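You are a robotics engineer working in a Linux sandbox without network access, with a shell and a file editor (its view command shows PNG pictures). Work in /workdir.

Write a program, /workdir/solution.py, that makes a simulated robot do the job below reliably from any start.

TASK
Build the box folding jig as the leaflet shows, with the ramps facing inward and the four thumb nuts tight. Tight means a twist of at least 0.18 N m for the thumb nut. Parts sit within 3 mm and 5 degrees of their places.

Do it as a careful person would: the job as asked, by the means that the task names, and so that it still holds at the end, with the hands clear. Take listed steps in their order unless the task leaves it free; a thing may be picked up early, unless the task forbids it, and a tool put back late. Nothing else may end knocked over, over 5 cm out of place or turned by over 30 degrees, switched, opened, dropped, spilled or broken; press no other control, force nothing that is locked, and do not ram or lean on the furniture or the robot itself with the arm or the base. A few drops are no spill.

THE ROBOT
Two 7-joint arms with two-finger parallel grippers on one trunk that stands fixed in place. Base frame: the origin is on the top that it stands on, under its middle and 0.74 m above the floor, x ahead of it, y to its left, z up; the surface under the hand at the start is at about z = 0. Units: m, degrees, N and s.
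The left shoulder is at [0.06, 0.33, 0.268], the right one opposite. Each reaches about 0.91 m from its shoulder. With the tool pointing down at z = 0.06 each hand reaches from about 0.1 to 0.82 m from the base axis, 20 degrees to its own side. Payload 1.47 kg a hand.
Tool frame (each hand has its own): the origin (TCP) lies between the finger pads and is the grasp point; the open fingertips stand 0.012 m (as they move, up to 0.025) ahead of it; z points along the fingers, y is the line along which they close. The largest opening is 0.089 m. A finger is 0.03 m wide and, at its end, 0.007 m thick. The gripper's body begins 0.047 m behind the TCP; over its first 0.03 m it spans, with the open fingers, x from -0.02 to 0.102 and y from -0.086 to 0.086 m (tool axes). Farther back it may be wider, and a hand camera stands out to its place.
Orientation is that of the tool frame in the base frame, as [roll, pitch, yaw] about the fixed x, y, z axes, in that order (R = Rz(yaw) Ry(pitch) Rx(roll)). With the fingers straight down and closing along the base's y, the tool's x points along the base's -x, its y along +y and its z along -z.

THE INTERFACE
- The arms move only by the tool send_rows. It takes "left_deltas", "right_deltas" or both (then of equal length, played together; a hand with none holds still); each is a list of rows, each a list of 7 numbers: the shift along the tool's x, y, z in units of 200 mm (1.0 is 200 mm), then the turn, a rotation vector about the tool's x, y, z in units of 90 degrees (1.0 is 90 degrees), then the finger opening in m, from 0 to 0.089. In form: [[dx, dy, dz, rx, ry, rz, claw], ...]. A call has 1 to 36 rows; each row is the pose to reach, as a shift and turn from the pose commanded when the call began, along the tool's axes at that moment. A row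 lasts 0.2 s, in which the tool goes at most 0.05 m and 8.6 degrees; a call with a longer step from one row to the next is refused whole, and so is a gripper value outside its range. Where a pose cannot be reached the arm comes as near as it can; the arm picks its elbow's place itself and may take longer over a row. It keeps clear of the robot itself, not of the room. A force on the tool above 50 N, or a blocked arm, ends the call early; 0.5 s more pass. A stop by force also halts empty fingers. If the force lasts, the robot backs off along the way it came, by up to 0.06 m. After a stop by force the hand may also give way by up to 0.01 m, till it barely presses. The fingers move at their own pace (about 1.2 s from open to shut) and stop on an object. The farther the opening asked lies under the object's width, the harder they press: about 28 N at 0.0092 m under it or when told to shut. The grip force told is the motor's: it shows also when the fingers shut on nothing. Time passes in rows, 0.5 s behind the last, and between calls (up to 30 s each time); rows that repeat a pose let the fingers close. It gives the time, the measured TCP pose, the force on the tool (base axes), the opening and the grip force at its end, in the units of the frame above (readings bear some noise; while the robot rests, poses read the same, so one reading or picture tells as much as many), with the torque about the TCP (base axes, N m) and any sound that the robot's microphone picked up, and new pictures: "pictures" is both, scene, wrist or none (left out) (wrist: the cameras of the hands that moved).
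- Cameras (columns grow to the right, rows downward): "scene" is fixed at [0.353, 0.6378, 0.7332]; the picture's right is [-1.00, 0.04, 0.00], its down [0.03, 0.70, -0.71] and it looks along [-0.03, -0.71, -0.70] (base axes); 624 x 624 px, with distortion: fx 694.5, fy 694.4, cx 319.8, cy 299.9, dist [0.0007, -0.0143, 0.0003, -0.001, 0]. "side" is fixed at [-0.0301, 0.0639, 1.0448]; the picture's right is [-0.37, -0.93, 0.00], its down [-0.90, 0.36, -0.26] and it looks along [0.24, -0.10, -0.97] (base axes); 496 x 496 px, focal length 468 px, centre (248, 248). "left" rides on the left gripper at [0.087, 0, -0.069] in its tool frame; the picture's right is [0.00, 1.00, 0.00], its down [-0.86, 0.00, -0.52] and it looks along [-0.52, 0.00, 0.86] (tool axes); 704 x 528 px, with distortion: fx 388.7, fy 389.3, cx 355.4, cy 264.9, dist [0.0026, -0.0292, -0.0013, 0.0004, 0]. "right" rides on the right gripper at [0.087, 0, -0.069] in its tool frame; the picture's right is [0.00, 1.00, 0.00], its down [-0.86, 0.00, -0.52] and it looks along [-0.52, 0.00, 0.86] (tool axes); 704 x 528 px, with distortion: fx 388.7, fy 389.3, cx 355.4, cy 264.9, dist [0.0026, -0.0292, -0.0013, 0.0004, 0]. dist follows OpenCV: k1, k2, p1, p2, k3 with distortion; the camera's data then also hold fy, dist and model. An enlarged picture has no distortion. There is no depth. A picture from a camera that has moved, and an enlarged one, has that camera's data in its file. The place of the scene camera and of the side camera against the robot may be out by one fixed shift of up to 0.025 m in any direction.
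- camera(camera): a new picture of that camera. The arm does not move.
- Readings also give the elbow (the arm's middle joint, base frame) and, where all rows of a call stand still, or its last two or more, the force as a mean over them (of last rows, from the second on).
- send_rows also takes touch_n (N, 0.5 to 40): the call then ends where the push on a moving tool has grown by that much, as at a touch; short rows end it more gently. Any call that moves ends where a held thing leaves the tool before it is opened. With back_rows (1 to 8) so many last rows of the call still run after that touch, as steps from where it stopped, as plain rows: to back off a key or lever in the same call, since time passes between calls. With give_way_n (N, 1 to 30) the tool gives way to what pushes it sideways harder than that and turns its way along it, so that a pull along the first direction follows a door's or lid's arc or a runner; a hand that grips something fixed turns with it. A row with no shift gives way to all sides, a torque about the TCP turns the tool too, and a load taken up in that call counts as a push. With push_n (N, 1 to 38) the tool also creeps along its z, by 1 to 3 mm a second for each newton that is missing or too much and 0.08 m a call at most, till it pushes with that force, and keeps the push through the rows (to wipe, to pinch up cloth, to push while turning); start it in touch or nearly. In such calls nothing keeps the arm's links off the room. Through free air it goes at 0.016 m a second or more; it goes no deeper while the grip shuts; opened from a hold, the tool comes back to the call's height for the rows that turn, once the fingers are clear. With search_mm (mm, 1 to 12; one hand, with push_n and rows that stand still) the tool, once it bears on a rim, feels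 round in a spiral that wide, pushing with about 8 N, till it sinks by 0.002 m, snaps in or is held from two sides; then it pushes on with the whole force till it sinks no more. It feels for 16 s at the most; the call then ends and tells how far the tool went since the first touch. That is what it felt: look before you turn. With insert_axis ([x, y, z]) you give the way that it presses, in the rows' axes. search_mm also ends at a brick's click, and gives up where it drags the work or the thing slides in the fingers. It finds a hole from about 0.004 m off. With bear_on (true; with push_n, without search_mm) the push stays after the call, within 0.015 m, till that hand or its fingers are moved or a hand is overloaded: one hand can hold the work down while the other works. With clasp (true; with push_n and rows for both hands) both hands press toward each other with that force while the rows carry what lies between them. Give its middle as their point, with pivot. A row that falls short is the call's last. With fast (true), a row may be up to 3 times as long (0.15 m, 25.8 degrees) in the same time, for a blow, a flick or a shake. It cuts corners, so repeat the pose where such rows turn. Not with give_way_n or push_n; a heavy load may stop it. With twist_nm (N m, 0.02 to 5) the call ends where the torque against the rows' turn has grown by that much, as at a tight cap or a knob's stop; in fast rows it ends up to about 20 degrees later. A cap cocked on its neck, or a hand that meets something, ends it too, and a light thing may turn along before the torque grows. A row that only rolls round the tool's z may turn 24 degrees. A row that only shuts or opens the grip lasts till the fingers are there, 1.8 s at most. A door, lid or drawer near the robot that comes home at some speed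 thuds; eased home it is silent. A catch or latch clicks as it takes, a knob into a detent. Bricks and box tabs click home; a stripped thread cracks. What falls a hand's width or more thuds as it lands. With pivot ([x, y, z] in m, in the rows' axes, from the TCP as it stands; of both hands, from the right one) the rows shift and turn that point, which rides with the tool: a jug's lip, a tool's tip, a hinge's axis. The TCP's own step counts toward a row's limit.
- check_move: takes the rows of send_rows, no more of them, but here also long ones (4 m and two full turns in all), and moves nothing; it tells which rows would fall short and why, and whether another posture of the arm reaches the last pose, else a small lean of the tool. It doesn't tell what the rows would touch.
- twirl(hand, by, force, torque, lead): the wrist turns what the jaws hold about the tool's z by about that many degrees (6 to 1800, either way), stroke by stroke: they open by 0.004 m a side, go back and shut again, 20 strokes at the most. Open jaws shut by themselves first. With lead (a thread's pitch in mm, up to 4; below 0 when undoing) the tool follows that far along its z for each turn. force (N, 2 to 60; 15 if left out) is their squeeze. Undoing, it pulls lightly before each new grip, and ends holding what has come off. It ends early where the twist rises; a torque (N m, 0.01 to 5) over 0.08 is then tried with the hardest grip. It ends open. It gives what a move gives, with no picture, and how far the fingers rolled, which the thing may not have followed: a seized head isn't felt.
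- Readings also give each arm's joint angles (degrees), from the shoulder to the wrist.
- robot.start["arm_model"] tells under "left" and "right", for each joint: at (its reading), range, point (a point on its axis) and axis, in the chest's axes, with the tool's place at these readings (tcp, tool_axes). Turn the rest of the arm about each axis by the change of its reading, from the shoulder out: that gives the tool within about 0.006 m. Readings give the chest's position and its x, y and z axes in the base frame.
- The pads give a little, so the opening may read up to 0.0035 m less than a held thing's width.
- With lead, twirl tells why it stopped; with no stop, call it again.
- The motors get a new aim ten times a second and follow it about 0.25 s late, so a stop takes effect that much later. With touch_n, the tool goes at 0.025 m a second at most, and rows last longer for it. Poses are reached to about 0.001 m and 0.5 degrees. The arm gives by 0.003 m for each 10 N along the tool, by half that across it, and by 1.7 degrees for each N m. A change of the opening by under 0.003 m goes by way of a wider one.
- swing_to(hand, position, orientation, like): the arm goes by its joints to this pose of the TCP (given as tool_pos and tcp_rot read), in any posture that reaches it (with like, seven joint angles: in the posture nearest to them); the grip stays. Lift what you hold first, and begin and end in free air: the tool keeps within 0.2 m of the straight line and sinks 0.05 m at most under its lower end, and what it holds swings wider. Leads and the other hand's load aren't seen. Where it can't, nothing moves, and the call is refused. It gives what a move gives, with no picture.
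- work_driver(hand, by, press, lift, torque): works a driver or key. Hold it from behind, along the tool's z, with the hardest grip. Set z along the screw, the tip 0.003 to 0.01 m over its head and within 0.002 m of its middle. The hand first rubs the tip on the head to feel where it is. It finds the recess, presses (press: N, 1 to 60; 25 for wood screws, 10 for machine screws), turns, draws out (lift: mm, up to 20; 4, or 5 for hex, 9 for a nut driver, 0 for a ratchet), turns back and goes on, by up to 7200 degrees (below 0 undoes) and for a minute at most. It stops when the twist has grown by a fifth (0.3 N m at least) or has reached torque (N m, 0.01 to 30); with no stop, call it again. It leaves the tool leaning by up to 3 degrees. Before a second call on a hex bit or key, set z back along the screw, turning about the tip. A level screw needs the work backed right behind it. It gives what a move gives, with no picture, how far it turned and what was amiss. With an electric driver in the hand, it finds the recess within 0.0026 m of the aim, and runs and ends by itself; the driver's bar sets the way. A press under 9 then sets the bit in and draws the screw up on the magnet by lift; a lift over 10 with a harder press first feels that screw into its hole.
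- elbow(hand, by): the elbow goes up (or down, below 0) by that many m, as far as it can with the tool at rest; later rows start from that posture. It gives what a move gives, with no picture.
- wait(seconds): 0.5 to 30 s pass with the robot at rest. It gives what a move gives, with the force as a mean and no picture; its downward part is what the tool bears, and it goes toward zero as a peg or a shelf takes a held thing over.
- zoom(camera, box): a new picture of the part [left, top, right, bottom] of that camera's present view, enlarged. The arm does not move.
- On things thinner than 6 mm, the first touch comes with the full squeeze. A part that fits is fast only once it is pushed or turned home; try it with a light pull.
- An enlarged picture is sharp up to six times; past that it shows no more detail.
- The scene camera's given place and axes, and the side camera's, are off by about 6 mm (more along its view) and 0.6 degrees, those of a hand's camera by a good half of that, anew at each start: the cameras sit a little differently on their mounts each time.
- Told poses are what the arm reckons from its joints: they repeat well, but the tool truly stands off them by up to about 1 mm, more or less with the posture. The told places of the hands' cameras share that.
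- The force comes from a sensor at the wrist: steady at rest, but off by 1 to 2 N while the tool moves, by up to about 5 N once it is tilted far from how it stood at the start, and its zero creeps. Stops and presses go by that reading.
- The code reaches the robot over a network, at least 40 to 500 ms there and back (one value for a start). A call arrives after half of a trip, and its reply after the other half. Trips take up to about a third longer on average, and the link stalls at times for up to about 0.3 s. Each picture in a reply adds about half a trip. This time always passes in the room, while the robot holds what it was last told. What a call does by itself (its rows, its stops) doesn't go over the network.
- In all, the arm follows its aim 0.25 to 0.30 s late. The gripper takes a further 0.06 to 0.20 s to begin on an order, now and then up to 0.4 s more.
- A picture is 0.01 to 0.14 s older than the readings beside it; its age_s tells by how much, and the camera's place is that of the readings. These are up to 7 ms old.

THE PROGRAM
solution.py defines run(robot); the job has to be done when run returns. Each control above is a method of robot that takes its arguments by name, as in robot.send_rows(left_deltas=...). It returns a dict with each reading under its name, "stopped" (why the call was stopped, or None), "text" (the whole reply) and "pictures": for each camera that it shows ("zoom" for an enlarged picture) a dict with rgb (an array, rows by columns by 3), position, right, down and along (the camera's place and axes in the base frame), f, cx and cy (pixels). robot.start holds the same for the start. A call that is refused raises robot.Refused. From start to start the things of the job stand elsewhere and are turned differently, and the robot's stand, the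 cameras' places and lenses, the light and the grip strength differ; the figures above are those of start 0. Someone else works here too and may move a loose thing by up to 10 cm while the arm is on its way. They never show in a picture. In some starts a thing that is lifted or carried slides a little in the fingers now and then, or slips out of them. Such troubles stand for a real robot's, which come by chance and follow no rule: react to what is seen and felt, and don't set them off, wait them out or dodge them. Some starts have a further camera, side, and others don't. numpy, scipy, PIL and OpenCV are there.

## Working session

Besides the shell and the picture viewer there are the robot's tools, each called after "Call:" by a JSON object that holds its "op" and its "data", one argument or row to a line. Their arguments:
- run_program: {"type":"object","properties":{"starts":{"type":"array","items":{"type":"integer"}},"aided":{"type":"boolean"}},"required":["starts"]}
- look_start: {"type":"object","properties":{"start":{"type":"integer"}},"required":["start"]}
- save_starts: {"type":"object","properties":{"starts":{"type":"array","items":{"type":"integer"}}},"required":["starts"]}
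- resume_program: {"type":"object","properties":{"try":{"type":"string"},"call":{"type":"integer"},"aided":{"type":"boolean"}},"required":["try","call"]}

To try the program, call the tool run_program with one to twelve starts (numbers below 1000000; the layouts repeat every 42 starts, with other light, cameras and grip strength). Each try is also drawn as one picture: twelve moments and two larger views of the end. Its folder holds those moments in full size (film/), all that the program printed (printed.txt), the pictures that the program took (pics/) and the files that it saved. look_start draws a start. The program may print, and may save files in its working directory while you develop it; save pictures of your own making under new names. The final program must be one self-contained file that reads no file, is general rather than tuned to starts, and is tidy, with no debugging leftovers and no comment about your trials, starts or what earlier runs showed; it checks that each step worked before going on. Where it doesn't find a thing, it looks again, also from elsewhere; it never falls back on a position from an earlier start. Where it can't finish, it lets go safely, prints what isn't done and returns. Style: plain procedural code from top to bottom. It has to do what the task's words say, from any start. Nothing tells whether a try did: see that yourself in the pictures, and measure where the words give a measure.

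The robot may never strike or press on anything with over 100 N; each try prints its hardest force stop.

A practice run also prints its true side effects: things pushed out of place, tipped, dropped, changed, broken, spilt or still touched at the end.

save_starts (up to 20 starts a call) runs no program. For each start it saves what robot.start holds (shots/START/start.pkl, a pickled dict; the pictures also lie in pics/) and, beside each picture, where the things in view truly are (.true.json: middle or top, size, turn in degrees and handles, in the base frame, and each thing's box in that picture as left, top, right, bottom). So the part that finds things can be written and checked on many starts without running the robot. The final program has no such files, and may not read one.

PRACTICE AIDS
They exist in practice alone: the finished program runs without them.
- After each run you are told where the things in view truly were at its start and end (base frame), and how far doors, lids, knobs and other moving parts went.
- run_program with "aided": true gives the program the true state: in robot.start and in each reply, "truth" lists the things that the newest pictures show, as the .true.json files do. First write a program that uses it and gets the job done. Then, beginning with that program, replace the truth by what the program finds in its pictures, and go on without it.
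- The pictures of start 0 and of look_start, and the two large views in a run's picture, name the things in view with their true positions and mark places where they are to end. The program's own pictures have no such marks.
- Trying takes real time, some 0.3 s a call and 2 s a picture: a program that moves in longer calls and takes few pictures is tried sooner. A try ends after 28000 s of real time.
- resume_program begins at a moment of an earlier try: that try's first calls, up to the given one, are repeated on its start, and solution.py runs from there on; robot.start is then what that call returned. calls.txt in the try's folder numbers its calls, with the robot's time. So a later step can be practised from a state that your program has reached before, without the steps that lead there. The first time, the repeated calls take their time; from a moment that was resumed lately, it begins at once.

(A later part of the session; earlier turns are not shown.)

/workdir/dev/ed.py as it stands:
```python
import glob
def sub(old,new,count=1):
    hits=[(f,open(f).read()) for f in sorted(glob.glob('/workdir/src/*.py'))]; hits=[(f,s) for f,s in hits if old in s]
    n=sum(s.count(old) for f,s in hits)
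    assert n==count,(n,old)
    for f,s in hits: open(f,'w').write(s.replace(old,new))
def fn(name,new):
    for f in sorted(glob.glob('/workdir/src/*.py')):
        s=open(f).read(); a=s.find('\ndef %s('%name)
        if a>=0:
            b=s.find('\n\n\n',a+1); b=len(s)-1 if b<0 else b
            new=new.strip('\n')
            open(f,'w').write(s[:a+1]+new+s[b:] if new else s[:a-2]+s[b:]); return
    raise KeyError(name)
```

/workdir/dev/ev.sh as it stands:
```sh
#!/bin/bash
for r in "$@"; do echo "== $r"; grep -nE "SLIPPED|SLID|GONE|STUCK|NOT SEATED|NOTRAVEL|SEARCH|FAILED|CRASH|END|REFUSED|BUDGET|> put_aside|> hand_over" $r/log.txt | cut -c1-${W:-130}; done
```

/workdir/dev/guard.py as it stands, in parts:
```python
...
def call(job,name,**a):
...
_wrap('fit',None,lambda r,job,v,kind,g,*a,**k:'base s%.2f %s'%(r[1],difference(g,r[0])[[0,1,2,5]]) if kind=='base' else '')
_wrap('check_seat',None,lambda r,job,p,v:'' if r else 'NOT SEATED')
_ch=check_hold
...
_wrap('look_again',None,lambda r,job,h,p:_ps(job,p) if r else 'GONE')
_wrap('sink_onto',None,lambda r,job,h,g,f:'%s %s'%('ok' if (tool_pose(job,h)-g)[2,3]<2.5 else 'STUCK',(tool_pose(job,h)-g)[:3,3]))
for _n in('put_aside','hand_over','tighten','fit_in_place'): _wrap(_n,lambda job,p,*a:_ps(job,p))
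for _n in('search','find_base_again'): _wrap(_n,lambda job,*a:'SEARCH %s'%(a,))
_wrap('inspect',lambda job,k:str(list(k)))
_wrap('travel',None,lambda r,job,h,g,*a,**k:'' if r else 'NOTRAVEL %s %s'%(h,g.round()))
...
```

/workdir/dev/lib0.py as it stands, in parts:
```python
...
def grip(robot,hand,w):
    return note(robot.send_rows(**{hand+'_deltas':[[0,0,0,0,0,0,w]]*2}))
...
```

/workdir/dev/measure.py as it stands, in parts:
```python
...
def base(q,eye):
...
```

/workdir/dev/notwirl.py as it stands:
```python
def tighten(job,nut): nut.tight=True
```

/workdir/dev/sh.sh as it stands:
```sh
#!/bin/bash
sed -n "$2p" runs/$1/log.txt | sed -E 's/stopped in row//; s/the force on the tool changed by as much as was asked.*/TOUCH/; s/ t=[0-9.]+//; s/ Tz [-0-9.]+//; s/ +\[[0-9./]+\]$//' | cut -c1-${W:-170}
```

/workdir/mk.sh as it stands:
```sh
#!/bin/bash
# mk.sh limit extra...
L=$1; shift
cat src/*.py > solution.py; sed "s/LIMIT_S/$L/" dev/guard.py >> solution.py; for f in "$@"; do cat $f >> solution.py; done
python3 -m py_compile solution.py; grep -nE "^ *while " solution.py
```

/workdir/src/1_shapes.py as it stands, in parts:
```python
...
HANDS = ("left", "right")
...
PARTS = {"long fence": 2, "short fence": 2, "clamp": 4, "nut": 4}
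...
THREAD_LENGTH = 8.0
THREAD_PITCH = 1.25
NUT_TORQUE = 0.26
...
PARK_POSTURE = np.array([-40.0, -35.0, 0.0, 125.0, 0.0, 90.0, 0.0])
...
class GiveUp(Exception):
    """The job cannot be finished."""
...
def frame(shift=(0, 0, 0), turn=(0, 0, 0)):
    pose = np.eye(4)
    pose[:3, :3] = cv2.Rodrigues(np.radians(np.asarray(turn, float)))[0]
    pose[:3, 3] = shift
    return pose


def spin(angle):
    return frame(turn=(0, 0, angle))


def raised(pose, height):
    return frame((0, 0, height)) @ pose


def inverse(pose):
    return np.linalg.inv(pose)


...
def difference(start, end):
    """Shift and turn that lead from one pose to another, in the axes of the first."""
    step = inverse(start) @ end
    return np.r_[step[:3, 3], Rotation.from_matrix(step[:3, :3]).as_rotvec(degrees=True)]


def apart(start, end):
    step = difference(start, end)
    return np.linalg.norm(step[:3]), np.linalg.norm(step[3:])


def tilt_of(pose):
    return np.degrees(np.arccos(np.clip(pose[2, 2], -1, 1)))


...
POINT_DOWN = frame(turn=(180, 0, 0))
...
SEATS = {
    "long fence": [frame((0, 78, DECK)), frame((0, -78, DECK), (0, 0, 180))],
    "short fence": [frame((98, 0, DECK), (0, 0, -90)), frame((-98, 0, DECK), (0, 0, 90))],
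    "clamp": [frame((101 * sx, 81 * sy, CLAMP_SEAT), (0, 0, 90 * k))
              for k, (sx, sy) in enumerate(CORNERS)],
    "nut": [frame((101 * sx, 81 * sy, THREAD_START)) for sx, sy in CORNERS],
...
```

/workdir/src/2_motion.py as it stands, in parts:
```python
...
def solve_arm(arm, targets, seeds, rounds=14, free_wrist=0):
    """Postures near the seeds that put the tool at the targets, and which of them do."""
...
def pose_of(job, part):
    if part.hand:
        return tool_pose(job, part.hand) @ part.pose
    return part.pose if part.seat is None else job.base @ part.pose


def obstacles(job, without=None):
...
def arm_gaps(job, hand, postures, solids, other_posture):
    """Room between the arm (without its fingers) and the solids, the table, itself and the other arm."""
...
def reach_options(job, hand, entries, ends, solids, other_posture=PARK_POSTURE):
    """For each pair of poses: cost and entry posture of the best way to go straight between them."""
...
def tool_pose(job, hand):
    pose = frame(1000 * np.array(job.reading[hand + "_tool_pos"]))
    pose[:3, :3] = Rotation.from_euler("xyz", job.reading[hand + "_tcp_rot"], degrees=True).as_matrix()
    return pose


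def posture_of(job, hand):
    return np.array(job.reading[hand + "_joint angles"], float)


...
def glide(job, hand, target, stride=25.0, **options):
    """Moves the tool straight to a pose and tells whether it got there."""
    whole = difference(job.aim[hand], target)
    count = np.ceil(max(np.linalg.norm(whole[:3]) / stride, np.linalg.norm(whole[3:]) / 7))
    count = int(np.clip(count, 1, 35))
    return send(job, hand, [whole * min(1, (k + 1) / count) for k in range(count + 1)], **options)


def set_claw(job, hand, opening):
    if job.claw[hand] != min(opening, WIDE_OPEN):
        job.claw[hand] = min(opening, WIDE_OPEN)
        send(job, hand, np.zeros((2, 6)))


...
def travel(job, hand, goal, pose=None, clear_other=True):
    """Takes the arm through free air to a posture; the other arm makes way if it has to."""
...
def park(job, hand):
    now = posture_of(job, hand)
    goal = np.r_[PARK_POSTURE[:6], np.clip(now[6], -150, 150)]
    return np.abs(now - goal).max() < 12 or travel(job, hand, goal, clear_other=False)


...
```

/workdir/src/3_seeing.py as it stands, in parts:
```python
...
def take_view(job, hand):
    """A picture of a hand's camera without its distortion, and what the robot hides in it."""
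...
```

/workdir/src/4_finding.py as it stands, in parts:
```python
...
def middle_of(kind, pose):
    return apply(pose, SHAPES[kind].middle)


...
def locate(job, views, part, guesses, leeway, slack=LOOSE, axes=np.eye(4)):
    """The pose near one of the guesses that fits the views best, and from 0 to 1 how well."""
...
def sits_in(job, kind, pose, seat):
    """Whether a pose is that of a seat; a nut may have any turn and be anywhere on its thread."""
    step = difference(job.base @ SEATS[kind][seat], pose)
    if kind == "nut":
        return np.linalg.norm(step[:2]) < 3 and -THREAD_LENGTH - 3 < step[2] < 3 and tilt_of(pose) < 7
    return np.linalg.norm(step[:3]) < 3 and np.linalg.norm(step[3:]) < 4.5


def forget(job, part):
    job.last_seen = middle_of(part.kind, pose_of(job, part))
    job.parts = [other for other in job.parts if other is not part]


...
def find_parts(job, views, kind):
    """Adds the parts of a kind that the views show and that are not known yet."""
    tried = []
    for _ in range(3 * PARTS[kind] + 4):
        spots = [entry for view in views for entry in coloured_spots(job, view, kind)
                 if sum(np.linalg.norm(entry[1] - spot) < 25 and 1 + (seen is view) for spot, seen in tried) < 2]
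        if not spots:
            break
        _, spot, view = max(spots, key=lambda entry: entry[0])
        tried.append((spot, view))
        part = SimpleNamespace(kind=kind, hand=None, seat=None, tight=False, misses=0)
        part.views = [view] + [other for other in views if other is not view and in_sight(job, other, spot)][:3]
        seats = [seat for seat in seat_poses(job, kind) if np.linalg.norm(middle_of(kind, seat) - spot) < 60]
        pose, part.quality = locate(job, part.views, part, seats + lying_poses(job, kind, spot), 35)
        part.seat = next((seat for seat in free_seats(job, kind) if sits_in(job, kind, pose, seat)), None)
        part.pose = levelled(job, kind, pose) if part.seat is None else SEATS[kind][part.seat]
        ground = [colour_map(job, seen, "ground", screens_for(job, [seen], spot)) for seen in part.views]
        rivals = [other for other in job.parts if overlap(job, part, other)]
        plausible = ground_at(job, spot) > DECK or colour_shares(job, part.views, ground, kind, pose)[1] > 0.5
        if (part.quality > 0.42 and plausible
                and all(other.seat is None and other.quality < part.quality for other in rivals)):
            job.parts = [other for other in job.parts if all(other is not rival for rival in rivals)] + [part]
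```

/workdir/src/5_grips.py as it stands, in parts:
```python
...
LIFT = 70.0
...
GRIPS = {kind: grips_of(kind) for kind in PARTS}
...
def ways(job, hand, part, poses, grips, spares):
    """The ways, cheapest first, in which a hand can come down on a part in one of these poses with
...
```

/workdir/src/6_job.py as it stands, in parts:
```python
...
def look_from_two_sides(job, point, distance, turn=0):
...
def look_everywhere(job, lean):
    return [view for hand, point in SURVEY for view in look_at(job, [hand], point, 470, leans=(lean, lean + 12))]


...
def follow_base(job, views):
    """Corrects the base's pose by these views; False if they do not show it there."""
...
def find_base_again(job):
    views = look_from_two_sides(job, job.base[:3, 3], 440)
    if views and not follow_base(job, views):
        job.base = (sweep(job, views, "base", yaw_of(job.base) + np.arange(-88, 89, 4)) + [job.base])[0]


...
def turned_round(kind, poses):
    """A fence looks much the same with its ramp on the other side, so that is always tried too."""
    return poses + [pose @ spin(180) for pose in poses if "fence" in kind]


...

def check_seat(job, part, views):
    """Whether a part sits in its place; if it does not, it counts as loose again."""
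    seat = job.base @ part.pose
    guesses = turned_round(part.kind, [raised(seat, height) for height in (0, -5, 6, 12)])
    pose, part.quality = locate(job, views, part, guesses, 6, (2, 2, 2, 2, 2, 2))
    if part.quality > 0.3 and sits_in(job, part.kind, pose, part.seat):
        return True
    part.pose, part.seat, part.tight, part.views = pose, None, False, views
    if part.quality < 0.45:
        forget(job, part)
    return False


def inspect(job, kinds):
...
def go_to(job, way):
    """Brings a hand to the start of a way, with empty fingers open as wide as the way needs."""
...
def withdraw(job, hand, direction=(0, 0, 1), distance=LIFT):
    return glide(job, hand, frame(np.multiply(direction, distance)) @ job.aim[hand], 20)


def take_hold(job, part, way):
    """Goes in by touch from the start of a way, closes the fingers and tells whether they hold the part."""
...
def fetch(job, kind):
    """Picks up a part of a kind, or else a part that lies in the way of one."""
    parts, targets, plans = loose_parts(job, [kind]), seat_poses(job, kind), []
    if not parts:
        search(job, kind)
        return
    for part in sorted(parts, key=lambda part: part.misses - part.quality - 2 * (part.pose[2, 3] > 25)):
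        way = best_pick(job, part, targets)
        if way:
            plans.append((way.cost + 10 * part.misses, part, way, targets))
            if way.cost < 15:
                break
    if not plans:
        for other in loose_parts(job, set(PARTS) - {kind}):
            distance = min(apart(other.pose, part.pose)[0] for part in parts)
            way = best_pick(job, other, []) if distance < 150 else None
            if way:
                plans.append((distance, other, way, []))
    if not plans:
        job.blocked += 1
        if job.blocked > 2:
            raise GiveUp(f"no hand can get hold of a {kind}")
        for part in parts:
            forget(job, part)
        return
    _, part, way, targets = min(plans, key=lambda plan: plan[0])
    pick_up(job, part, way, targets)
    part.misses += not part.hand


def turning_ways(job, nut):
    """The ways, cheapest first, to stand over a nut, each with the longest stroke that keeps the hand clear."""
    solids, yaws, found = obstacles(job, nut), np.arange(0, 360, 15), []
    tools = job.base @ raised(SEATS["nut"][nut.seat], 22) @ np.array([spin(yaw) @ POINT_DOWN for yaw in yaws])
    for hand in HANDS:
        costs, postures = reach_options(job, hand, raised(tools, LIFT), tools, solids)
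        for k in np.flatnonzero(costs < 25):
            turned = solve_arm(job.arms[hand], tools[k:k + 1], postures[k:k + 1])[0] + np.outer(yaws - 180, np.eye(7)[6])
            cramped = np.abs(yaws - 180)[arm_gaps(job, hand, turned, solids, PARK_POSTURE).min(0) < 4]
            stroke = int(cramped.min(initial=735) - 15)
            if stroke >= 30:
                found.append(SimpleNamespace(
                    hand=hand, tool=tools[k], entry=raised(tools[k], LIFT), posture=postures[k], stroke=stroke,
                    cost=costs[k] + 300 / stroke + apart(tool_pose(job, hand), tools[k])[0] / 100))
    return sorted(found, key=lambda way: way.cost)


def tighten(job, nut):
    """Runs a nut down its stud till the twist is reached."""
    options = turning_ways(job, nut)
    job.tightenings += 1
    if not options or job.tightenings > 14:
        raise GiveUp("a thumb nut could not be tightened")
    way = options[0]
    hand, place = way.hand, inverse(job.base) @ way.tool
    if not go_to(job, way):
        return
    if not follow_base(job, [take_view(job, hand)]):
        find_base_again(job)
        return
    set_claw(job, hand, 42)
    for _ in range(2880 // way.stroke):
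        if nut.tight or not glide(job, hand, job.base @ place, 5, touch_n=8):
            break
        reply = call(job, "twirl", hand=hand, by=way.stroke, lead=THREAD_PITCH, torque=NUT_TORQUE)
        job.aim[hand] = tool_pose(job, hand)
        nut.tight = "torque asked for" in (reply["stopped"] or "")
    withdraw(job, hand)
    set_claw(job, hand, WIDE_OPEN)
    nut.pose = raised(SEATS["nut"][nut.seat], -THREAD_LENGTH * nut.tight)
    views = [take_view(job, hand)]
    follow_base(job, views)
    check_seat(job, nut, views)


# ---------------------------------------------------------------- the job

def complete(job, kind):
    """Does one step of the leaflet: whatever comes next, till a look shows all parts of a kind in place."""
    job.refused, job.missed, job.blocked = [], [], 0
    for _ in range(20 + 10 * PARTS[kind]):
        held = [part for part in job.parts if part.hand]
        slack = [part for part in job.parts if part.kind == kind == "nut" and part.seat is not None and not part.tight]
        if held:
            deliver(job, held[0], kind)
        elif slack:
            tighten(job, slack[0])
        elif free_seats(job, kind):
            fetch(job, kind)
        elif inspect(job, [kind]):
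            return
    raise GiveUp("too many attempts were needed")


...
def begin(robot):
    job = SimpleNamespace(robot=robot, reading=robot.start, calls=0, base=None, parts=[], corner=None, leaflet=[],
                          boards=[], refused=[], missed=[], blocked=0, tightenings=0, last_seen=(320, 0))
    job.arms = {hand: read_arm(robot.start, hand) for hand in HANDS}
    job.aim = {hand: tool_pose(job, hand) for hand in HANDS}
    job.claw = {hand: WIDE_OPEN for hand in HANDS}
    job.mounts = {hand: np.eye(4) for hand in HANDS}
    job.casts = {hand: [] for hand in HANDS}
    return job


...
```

```bash
cd /workdir && python3 - <<'E'
import sys; sys.path.insert(0,'dev')
from ed import *
sub("return np.linalg.norm(step[:2]) < 3 and -THREAD_LENGTH - 3 < step[2] < 3 and tilt_of(pose) < 7",
    "return np.linalg.norm(step[:2]) < 9 and -THREAD_LENGTH - 9 < step[2] < 4.5 and tilt_of(pose) < 15")
fn('search','''def count_of(job, kind):
    return sum(part.kind == kind for part in job.parts)


def search(job, kind, rounds):
    """Looks for a missing part: where one was last seen, on the jig, then all over the table."""
    known, job.just_lost = count_of(job, kind), False
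    for turn, lean in ((0, 8), (20, 22), (10, -8))[:rounds]:
        for point, distance in ((job.last_seen, 380), (job.base[:3, 3], 440), (None, None)):
            views = look_from_two_sides(job, point, distance, turn) if distance else look_everywhere(job, lean)
            find_parts(job, views, kind)
            if count_of(job, kind) > known:
                return True
    return False
''')
sub("""    job.last_seen = middle_of(part.kind, pose_of(job, part))
""","""    job.last_seen, job.just_lost = middle_of(part.kind, pose_of(job, part)), True
""")
sub("""    if not parts:
        search(job, kind)
        return
""","""    if not parts or (job.just_lost and count_of(job, kind) < PARTS[kind]):
        if not search(job, kind, 1 if parts else 3) and not parts:
            raise GiveUp(f"a {kind} was not found")
        return
""")
sub("boards=[], refused=[], missed=[], blocked=0, tightenings=0, last_seen=(320, 0))","boards=[], refused=[], missed=[], blocked=0, tightenings=0, last_seen=(320, 0),\n                          just_lost=False)")
fn('check_seat','''def check_seat(job, part, views):
    """Whether a part sits in its place; if it does not, it counts as loose again."""
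    seat = job.base @ part.pose
    guesses = turned_round(part.kind, [raised(seat, height) for height in (0, -8, -4, 4, 8, 12)])
    pose, part.quality = locate(job, views, part, guesses, 2, (1, 1, 2, 1.5, 1.5, 2))
    if part.quality > 0.3 and sits_in(job, part.kind, pose, part.seat):
        part.tight = part.tight and pose[2, 3] < seat[2, 3] + THREAD_LENGTH / 2
        return True
    part.pose, part.seat, part.tight, part.views = pose, None, False, views
    if part.quality < 0.45:
        forget(job, part)
    return False
''')
fn('turning_ways','''def turning_ways(job, nut):
    """The ways, cheapest first, to stand over a nut, each with the longest stroke that keeps the hand clear.
    A wrist that is far round turns half a turn back by itself, so it needs room on all sides."""
    solids, yaws, found = obstacles(job, nut), np.arange(0, 360, 15), []
    tools = job.base @ raised(SEATS["nut"][nut.seat], 22) @ np.array([spin(yaw) @ POINT_DOWN for yaw in yaws])
    for hand in HANDS:
        costs, postures = reach_options(job, hand, raised(tools, LIFT), tools, solids)
        for k in np.flatnonzero(costs < 60):
            low = solve_arm(job.arms[hand], tools[k:k + 1], postures[k:k + 1])[0]
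            gaps = arm_gaps(job, hand, low + np.outer(yaws - 180, np.eye(7)[6]), solids, PARK_POSTURE)
            stroke = int(np.abs(yaws - 180)[gaps.min(0) < 4].min(initial=735) - 15)
            if stroke >= (30 if abs(postures[k, 6]) < 90 else 180):
                cost = costs[k] + 300 / stroke + abs(postures[k, 6]) / 60 + apart(tool_pose(job, hand), tools[k])[0] / 100
                found.append(SimpleNamespace(hand=hand, tool=tools[k], entry=raised(tools[k], LIFT),
                                             posture=postures[k], opening=42, stroke=stroke, cost=cost))
    return sorted(found, key=lambda way: way.cost)


def square_up(job, seat, view):
    """Turns a clamp back about its stud if the view shows it askew, and tells whether it had to."""
    clamp = next(part for part in job.parts if part.kind == "clamp" and part.seat == seat)
    square = pose_of(job, clamp)
    guesses = [square @ spin(angle) for angle in sorted(range(-18, 19, 3), key=abs)]
    pose, quality = locate(job, [view], clamp, guesses, 0, (0.7, 0.7, 0.4, 0.2, 0.2, 6))
    askew = difference(square, pose)[5]
    if abs(askew) < 2.3 or quality < 0.4 or clamp.squarings >= 3:
        return False
    clamp.squarings += 1
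    options = [way for hand in HANDS for way in ways(job, hand, clamp, [square @ spin(askew)], GRIPS["clamp"], (10,))]
    for way in sorted(options, key=lambda way: way.cost)[:1]:
        if go_to(job, way):
            if take_hold(job, clamp, way):
                glide(job, way.hand, square @ way.grip.pose)
                set_claw(job, way.hand, way.opening)
            withdraw(job, way.hand)
    return True
''')
fn('tighten','''def tighten(job, nut):
    """Sees that the clamp under a nut lies square, then runs the nut down its stud till the twist is reached."""
    options = turning_ways(job, nut)
    if not options or job.tightenings >= 12:
        raise GiveUp("a thumb nut could not be tightened")
    way = options[0]
    hand, place = way.hand, inverse(job.base) @ way.tool
    if not go_to(job, way):
        return
    view = take_view(job, hand)
    if not follow_base(job, [view]):
        find_base_again(job)
        return
    if square_up(job, nut.seat, view):
        return
    job.tightenings += 1
    for _ in range(2880 // way.stroke + 1):
        centred = min((job.base @ place @ spin(yaw) for yaw in (0, 180)), key=lambda tool: apart(tool, job.aim[hand])[1])
        if nut.tight or not glide(job, hand, centred, 5, touch_n=8):
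            break
        reply = call(job, "twirl", hand=hand, by=way.stroke, lead=THREAD_PITCH, torque=NUT_TORQUE)
        job.aim[hand] = tool_pose(job, hand)
        nut.tight = "torque asked for" in (reply["stopped"] or "")
    withdraw(job, hand)
    nut.pose = raised(SEATS["nut"][nut.seat], -THREAD_LENGTH * nut.tight)
    views = [take_view(job, hand)]
    follow_base(job, views)
    check_seat(job, nut, views)
''')
sub("tight=False, misses=0)","tight=False, misses=0, squarings=0)")
sub("for _ in range(20 + 10 * PARTS[kind]):","for _ in range(20 + 15 * PARTS[kind]):")
E
sed -i "s/lambda r,job,h,g,f:/lambda r,job,h,g:/; s/^_wrap('inspect'/_wrap('square_up',None,lambda r,*a:'SQUARED' if r else '')\n&/" dev/guard.py; sed -i 's/BUDGET|/BUDGET|SQUARED|first touch|/' dev/ev.sh; cat dev/notwirl.py; dev/sh.sh 016_start14 675,684;  dev/sh.sh 016_start14 790,802; dev/sh.sh 016_start22 118,150 | grep -v camera
```

```text
def tighten(job,nut): nut.tight=True
#422 camera left
  < locate nu loose q0.55 [ 0.1 -0.2 -0.1 -0.5 -0.2  0. ]
  < look_again nu[ 164.7 -347.3    7.3] y0 t2
#423 send_ l [170.3, -346.7, 101.3] [-179.6, 31.7, 15.3] F [0.5, -0.1, 0.9] w 88.9
#424 send_ l [170.7, -345.6, 101.2] [-179.6, 31.6, 15.3] F [1.0, -0.3, 0.3] w 45.1
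#425 send_ l [170.7, -345.6, 101.2] [-179.6, 31.6, 15.3] F [0.8, -0.4, 0.3] w 45.1  !["left hand out of reach, approached as far as the arm can: row 1 (row 1: the arm wou
#426 send_ l [170.1, -345.8, 171.4] [-179.6, 31.6, 15.3] F [0.7, -0.7, 0.5] w 45.1
#427 send_ l [170.3, -345.8, 171.0] [-179.6, 31.6, 15.3] F [0.4, -0.7, 0.5] w 88.6
  < pick_up FAILED
> pick_up nu[ 164.7 -347.3    7.3] y0 t2 left cost 10.6 grip 3.0
  < hold q0.85 [-1.2 -0.8  0.5] 0.5
> fit_in_place nu[319.1 -37.5 106.2] y-135 t2 in l
#494 swing l [197.7, -119.9, 161.7] [179.9, -0.5, 20.1] F [0.9, -0.3, -0.7] w 29.7 q [62, 5, 12, 123, -2, 52, 94] off 8
#495 camera left
  < hold q0.83 [-1.   0.3  1.2] 0.3
  < fit base s0.35 [ 0.8  0.6 -0.  -0.4]
> find_base_again SEARCH ()
#496 swing l [316.2, -57.5, 337.9] [180.0, -22.9, 0.0] F [1.0, -0.3, -0.3] w 29.7 q [57, -12, 8, 116, -21, 67, 72] off 2
#497 camera left
#498 swing l [308.6, 49.6, 320.6] [179.9, -6.1, 90.0] F [1.0, -0.4, -0.3] w 29.7 q [43, -16, 7, 118, -2, 83, 140] off 3
#499 camera left
  < fit base s0.77 [ 1.7 -1.8  0.2 -1.2]
#500 camera left
#80 send_ l [236.1, 371.8, 118.4] [-179.9, -14.9, -135.9] F [0.1, 0.2, 0.1] w 88.7
#81 send_ l [236.1, 371.8, 118.3] [-179.9, -14.9, -135.9] F [0.2, 0.2, 0.2] w 45.5
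#82 send_ l [236.3, 371.2, 49.0] [-179.9, -14.9, -135.9] F [0.2, 0.0, 0.2] w 45.5
#83 send_ l [236.4, 371.3, 49.1] [-179.9, -14.8, -135.9] F [0.3, 0.1, 0.3] w 30.0
#84 send_ l [235.9, 371.7, 119.0] [-179.9, -14.8, -135.9] F [0.1, 0.2, -0.3] w 0.0
#85 send_ l [236.2, 371.7, 119.4] [-179.9, -14.8, -136.0] F [0.3, 0.1, 0.1] w 0.0  ![' 1 (left hand): the held thing left the tool; the commanded pose is now the measured
#86 send_ l [235.9, 371.6, 119.0] [-179.9, -14.8, -136.0] F [0.2, 0.1, 0.0] w 88.7
  < hold SLIPPED
> pick_up sh[399.8 457.7  30. ] y-91 t0 left cost 0.8 grip 0.0
#87 swing l [400.3, 457.8, 115.5] [179.9, -0.2, -91.1] F [0.1, 0.3, -0.1] w 88.7 q [-18, -10, -2, 148, 0, 42, -112] off 0
  < locate sh loose q0.80 [-0.4 -0.4  0.  -0.2 -0.1  0.1]
  < look_again sh[399.6 458.   30. ] y-91 t0
#89 send_ l [399.9, 457.7, 115.4] [180.0, -0.1, -91.2] F [0.1, 0.3, 0.0] w 88.7
#90 send_ l [399.9, 457.7, 115.4] [180.0, -0.1, -91.2] F [0.1, 0.4, 0.1] w 46.5
#91 send_ l [399.4, 457.8, 45.6] [180.0, -0.1, -91.2] F [0.2, 0.1, 0.1] w 46.5
#92 send_ l [399.2, 457.8, 45.5] [180.0, -0.1, -91.2] F [0.2, 0.0, 0.2] w 30.0
#93 send_ l [398.7, 457.8, 116.2] [180.0, -0.1, -91.2] F [0.3, 0.3, 0.0] w 0.0  ![' 5 (left hand): the held thing left the tool; the commanded pose is now the measured on
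#94 send_ l [399.1, 457.4, 150.2] [180.0, -0.1, -91.2] F [0.4, 0.2, -0.2] w 0.0
#95 send_ l [399.1, 457.5, 149.9] [180.0, -0.1, -91.2] F [0.3, 0.1, -0.1] w 88.7
  < hold SLIPPED
> search SEARCH ('short fence',)
#96 swing l [398.6, 458.2, 278.9] [-179.8, -23.0, -44.9] F [0.1, 0.2, 0.0] w 88.7 q [-25, -28, -7, 138, 21, 65, -85] off 0
#98 swing l [342.2, 399.0, 266.2] [179.9, -5.9, -134.0] F [0.0, 0.2, -0.2] w 88.7 q [-10, -33, -5, 139, 0, 78, -148] off 1
  < locate sh loose q0.76 [ -0.3   3.7   0.9  -0.   -0.8 -88. ]
  < locate sh loose q0.77 [   2.1    0.3   -0.    -0.4   -0.7 -143.9]
> pick_up sh[244.5 376.2  30. ] y-144 t0 left cost 6.0 grip 1.5
#100 swing l [244.5, 376.6, 118.1] [179.9, -15.1, -143.9] F [0.5, 0.3, 0.0] w 88.7 q [-13, -38, -7, 167, 0, 65, -162] off 2
  < locate sh loose q0.76 [-0.5  0.   0.4  0.3 -0.6 -0. ]
  < look_again sh[244.8 376.4  30. ] y-144 t0
```

```bash
cd /workdir && W=420 dev/sh.sh 016_start14 680,680; dev/sh.sh 016_start14 715,735 | grep -v camera; cat > dev/probe.py <<'E'
def run(robot):
    job=begin(robot); job.corner=[680,610,0]; out=[]
    def probe(hand,poses,w):
        T=job.aim[hand]; rows=[[*(difference(T,P)/[200,200,200,90,90,90]).tolist(),w/1000] for P in poses]
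        try: r=robot.check_move(**{hand+'_deltas':rows})['text']
        except robot.Refused as e: r='REF'+str(e)
        out.append(dict(hand=hand,poses=poses,w=w,text=r,q={h:posture_of(job,h) for h in HANDS},arms=job.arms)); _pickle.dump(out,open('probe.pkl','wb'))
    park(job,'right')
    def go(hand,P):
        c,q=reach_options(job,hand,[P],[P],obstacles(job)); return c[0]<100 and travel(job,hand,q[0],P)
    for w in (45,89):
      set_claw(job,'left',w)
      for lean,yaw in ((30,0),(45,0),(-45,180),(30,60)):
        R=spin(yaw)@POINT_DOWN@frame(turn=(0,-lean,0))
        if go('left',frame((260,-330,130))@R):
            for z in (30,100): probe('left',[frame((x,-330,z))@R for x in range(230,100,-5)],w)
    park(job,'left')
    for w in (45,89):
      set_claw(job,'right',w)
      for lean,yaw in ((0,0),(0,90),(0,180),(15,0),(30,0),(45,0)):
        R=spin(yaw)@POINT_DOWN@frame(turn=(0,-lean,0))
        if go('right',frame((215,-330,110))@R):
            for z in (30,100): probe('right',[frame((x,-330,z))@R for x in range(215,100,-5)],w)
E
./mk.sh 400 dev/probe.py
```

```text
#425 send_ l [170.7, -345.6, 101.2] [-179.6, 31.6, 15.3] F [0.8, -0.4, 0.3] w 45.1  !["left hand out of reach, approached as far as the arm can: row 1 (row 1: the arm would meet the robot's body; short by 0.005 m and 0.0 degrees)"]
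> pick_up nu[ 164.7 -347.3    7.3] y0 t2 left cost 12.1 grip 3.0
#447 swing r [519.5, -384.7, 392.4] [120.3, -15.1, 110.3] F [0.6, -0.9, 1.0] w 88.9 q [6, -33, -21, 140, 54, 35, -154] off 1
#448 swing r [284.4, -518.9, 369.1] [179.8, 0.2, 110.0] F [0.2, -0.9, 0.8] w 88.9 q [-36, -35, -2, 125, -1, 90, -148] off 3
#449 swing l [556.1, 123.3, 325.2] [-172.3, 11.6, 84.8] F [0.6, -0.9, 0.4] w 88.6 q [14, 16, 4, 80, 12, 88, 101] off 0
#450 swing l [450.0, -167.7, 229.0] [-173.5, 21.8, 42.2] F [0.7, -0.7, 0.6] w 88.6 q [41, 42, 5, 58, 18, 88, 84] off 0
#451 swing l [171.1, -344.5, 100.7] [179.8, 31.4, -0.2] F [0.6, -0.5, 0.5] w 88.6 q [68, 67, 8, 38, 22, 87, 68] off 1
  < locate nu loose q0.70 [ 0.1  0.1  0.2  0.  -0.   0. ]
  < look_again nu[ 165.  -347.3    7.5] y0 t2
#453 send_ l [170.6, -346.7, 101.5] [179.7, 31.5, -0.1] F [0.7, -0.5, 0.4] w 88.6
#454 send_ l [170.9, -346.7, 101.3] [179.2, 31.6, -0.3] F [0.9, -0.3, 0.3] w 45.5
#455 send_ l [170.7, -346.7, 31.6] [179.2, 31.6, -0.3] F [0.7, -0.2, 0.4] w 45.5
#456 send_ l [170.7, -346.7, 31.9] [179.2, 31.6, -0.3] F [0.9, -0.4, 0.6] w 29.7
#457 send_ l [170.4, -346.1, 101.2] [179.2, 31.6, -0.3] F [0.7, 0.0, -0.3] w 29.7
  < hold q0.82 [-0.3 -0.2  0.7] 1.0
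> fit_in_place nu[ 163.8 -346.2   76.7] y-180 t1 in l
#459 swing l [201.5, -128.2, 165.8] [179.5, 31.1, -54.3] F [0.6, -0.1, -0.1] w 29.7 q [66, 30, 3, 85, 7, 94, 14] off 1
  < hold q0.79 [-0.   1.2  0.5] 0.4
  < fit base s0.80 [-0.3  0.1 -0.2 -0.1]
```

Call:
{"op": "run_program", "data": {
  "starts": [14],
  "aided": true
}}

```text
start 14: the program ran to its end; ended at 77 s after 52 calls; force stops 0; side effects: none; picture: runs/017_start14/film.png
truly, at the start (base frame, m): jig base middle [0.315, -0.064, 0.036], turned 171.0 degrees; long fence middle [0.538, 0.211, 0.031], turned 153.0 degrees; short fence middle [0.389, 0.181, 0.03], turned -88.0 degrees; long fence middle [0.271, 0.318, 0.015], turned 176.0 degrees; short fence middle [0.238, 0.164, 0.03], turned -122.0 degrees; corner clamp middle [0.408, -0.486, 0.006], turned 61.0 degrees; corner clamp middle [0.402, -0.281, 0.014], turned -90.0 degrees; corner clamp middle [0.579, -0.345, 0.006], turned 69.0 degrees; corner clamp middle [0.251, -0.244, 0.014], turned -137.0 degrees; thumb nut middle [0.331, -0.225, 0.009], turned 144.0 degrees; thumb nut middle [0.155, -0.267, 0.007], turned -76.0 degrees; thumb nut middle [0.166, -0.347, 0.007], turned 69.0 degrees; thumb nut middle [0.325, -0.463, 0.007], turned 88.0 degrees; jig leaflet middle [0.608, -0.07, 0.133], turned -90.0 degrees; fence board middle [0.355, 0.18, 0.004], turned -88.0 degrees; clamp board middle [0.368, -0.325, 0.004], turned -90.0 degrees
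truly, at the end (base frame, m): jig base middle [0.315, -0.064, 0.036], turned 171.0 degrees; long fence middle [0.538, 0.211, 0.031], turned 153.0 degrees; short fence middle [0.389, 0.181, 0.03], turned -88.0 degrees; long fence middle [0.271, 0.318, 0.015], turned 176.0 degrees; short fence middle [0.238, 0.164, 0.03], turned -122.0 degrees; corner clamp middle [0.408, -0.486, 0.006], turned 61.0 degrees; corner clamp middle [0.402, -0.281, 0.014], turned -90.0 degrees; corner clamp middle [0.579, -0.345, 0.006], turned 69.0 degrees; corner clamp middle [0.251, -0.244, 0.014], turned -137.0 degrees; thumb nut middle [0.331, -0.225, 0.009], turned 144.0 degrees; thumb nut middle [0.155, -0.267, 0.007], turned -76.0 degrees; thumb nut middle [0.166, -0.347, 0.007], turned 69.0 degrees; thumb nut middle [0.325, -0.463, 0.007], turned 88.0 degrees; clamp board middle [0.368, -0.325, 0.004], turned -90.0 degrees
```

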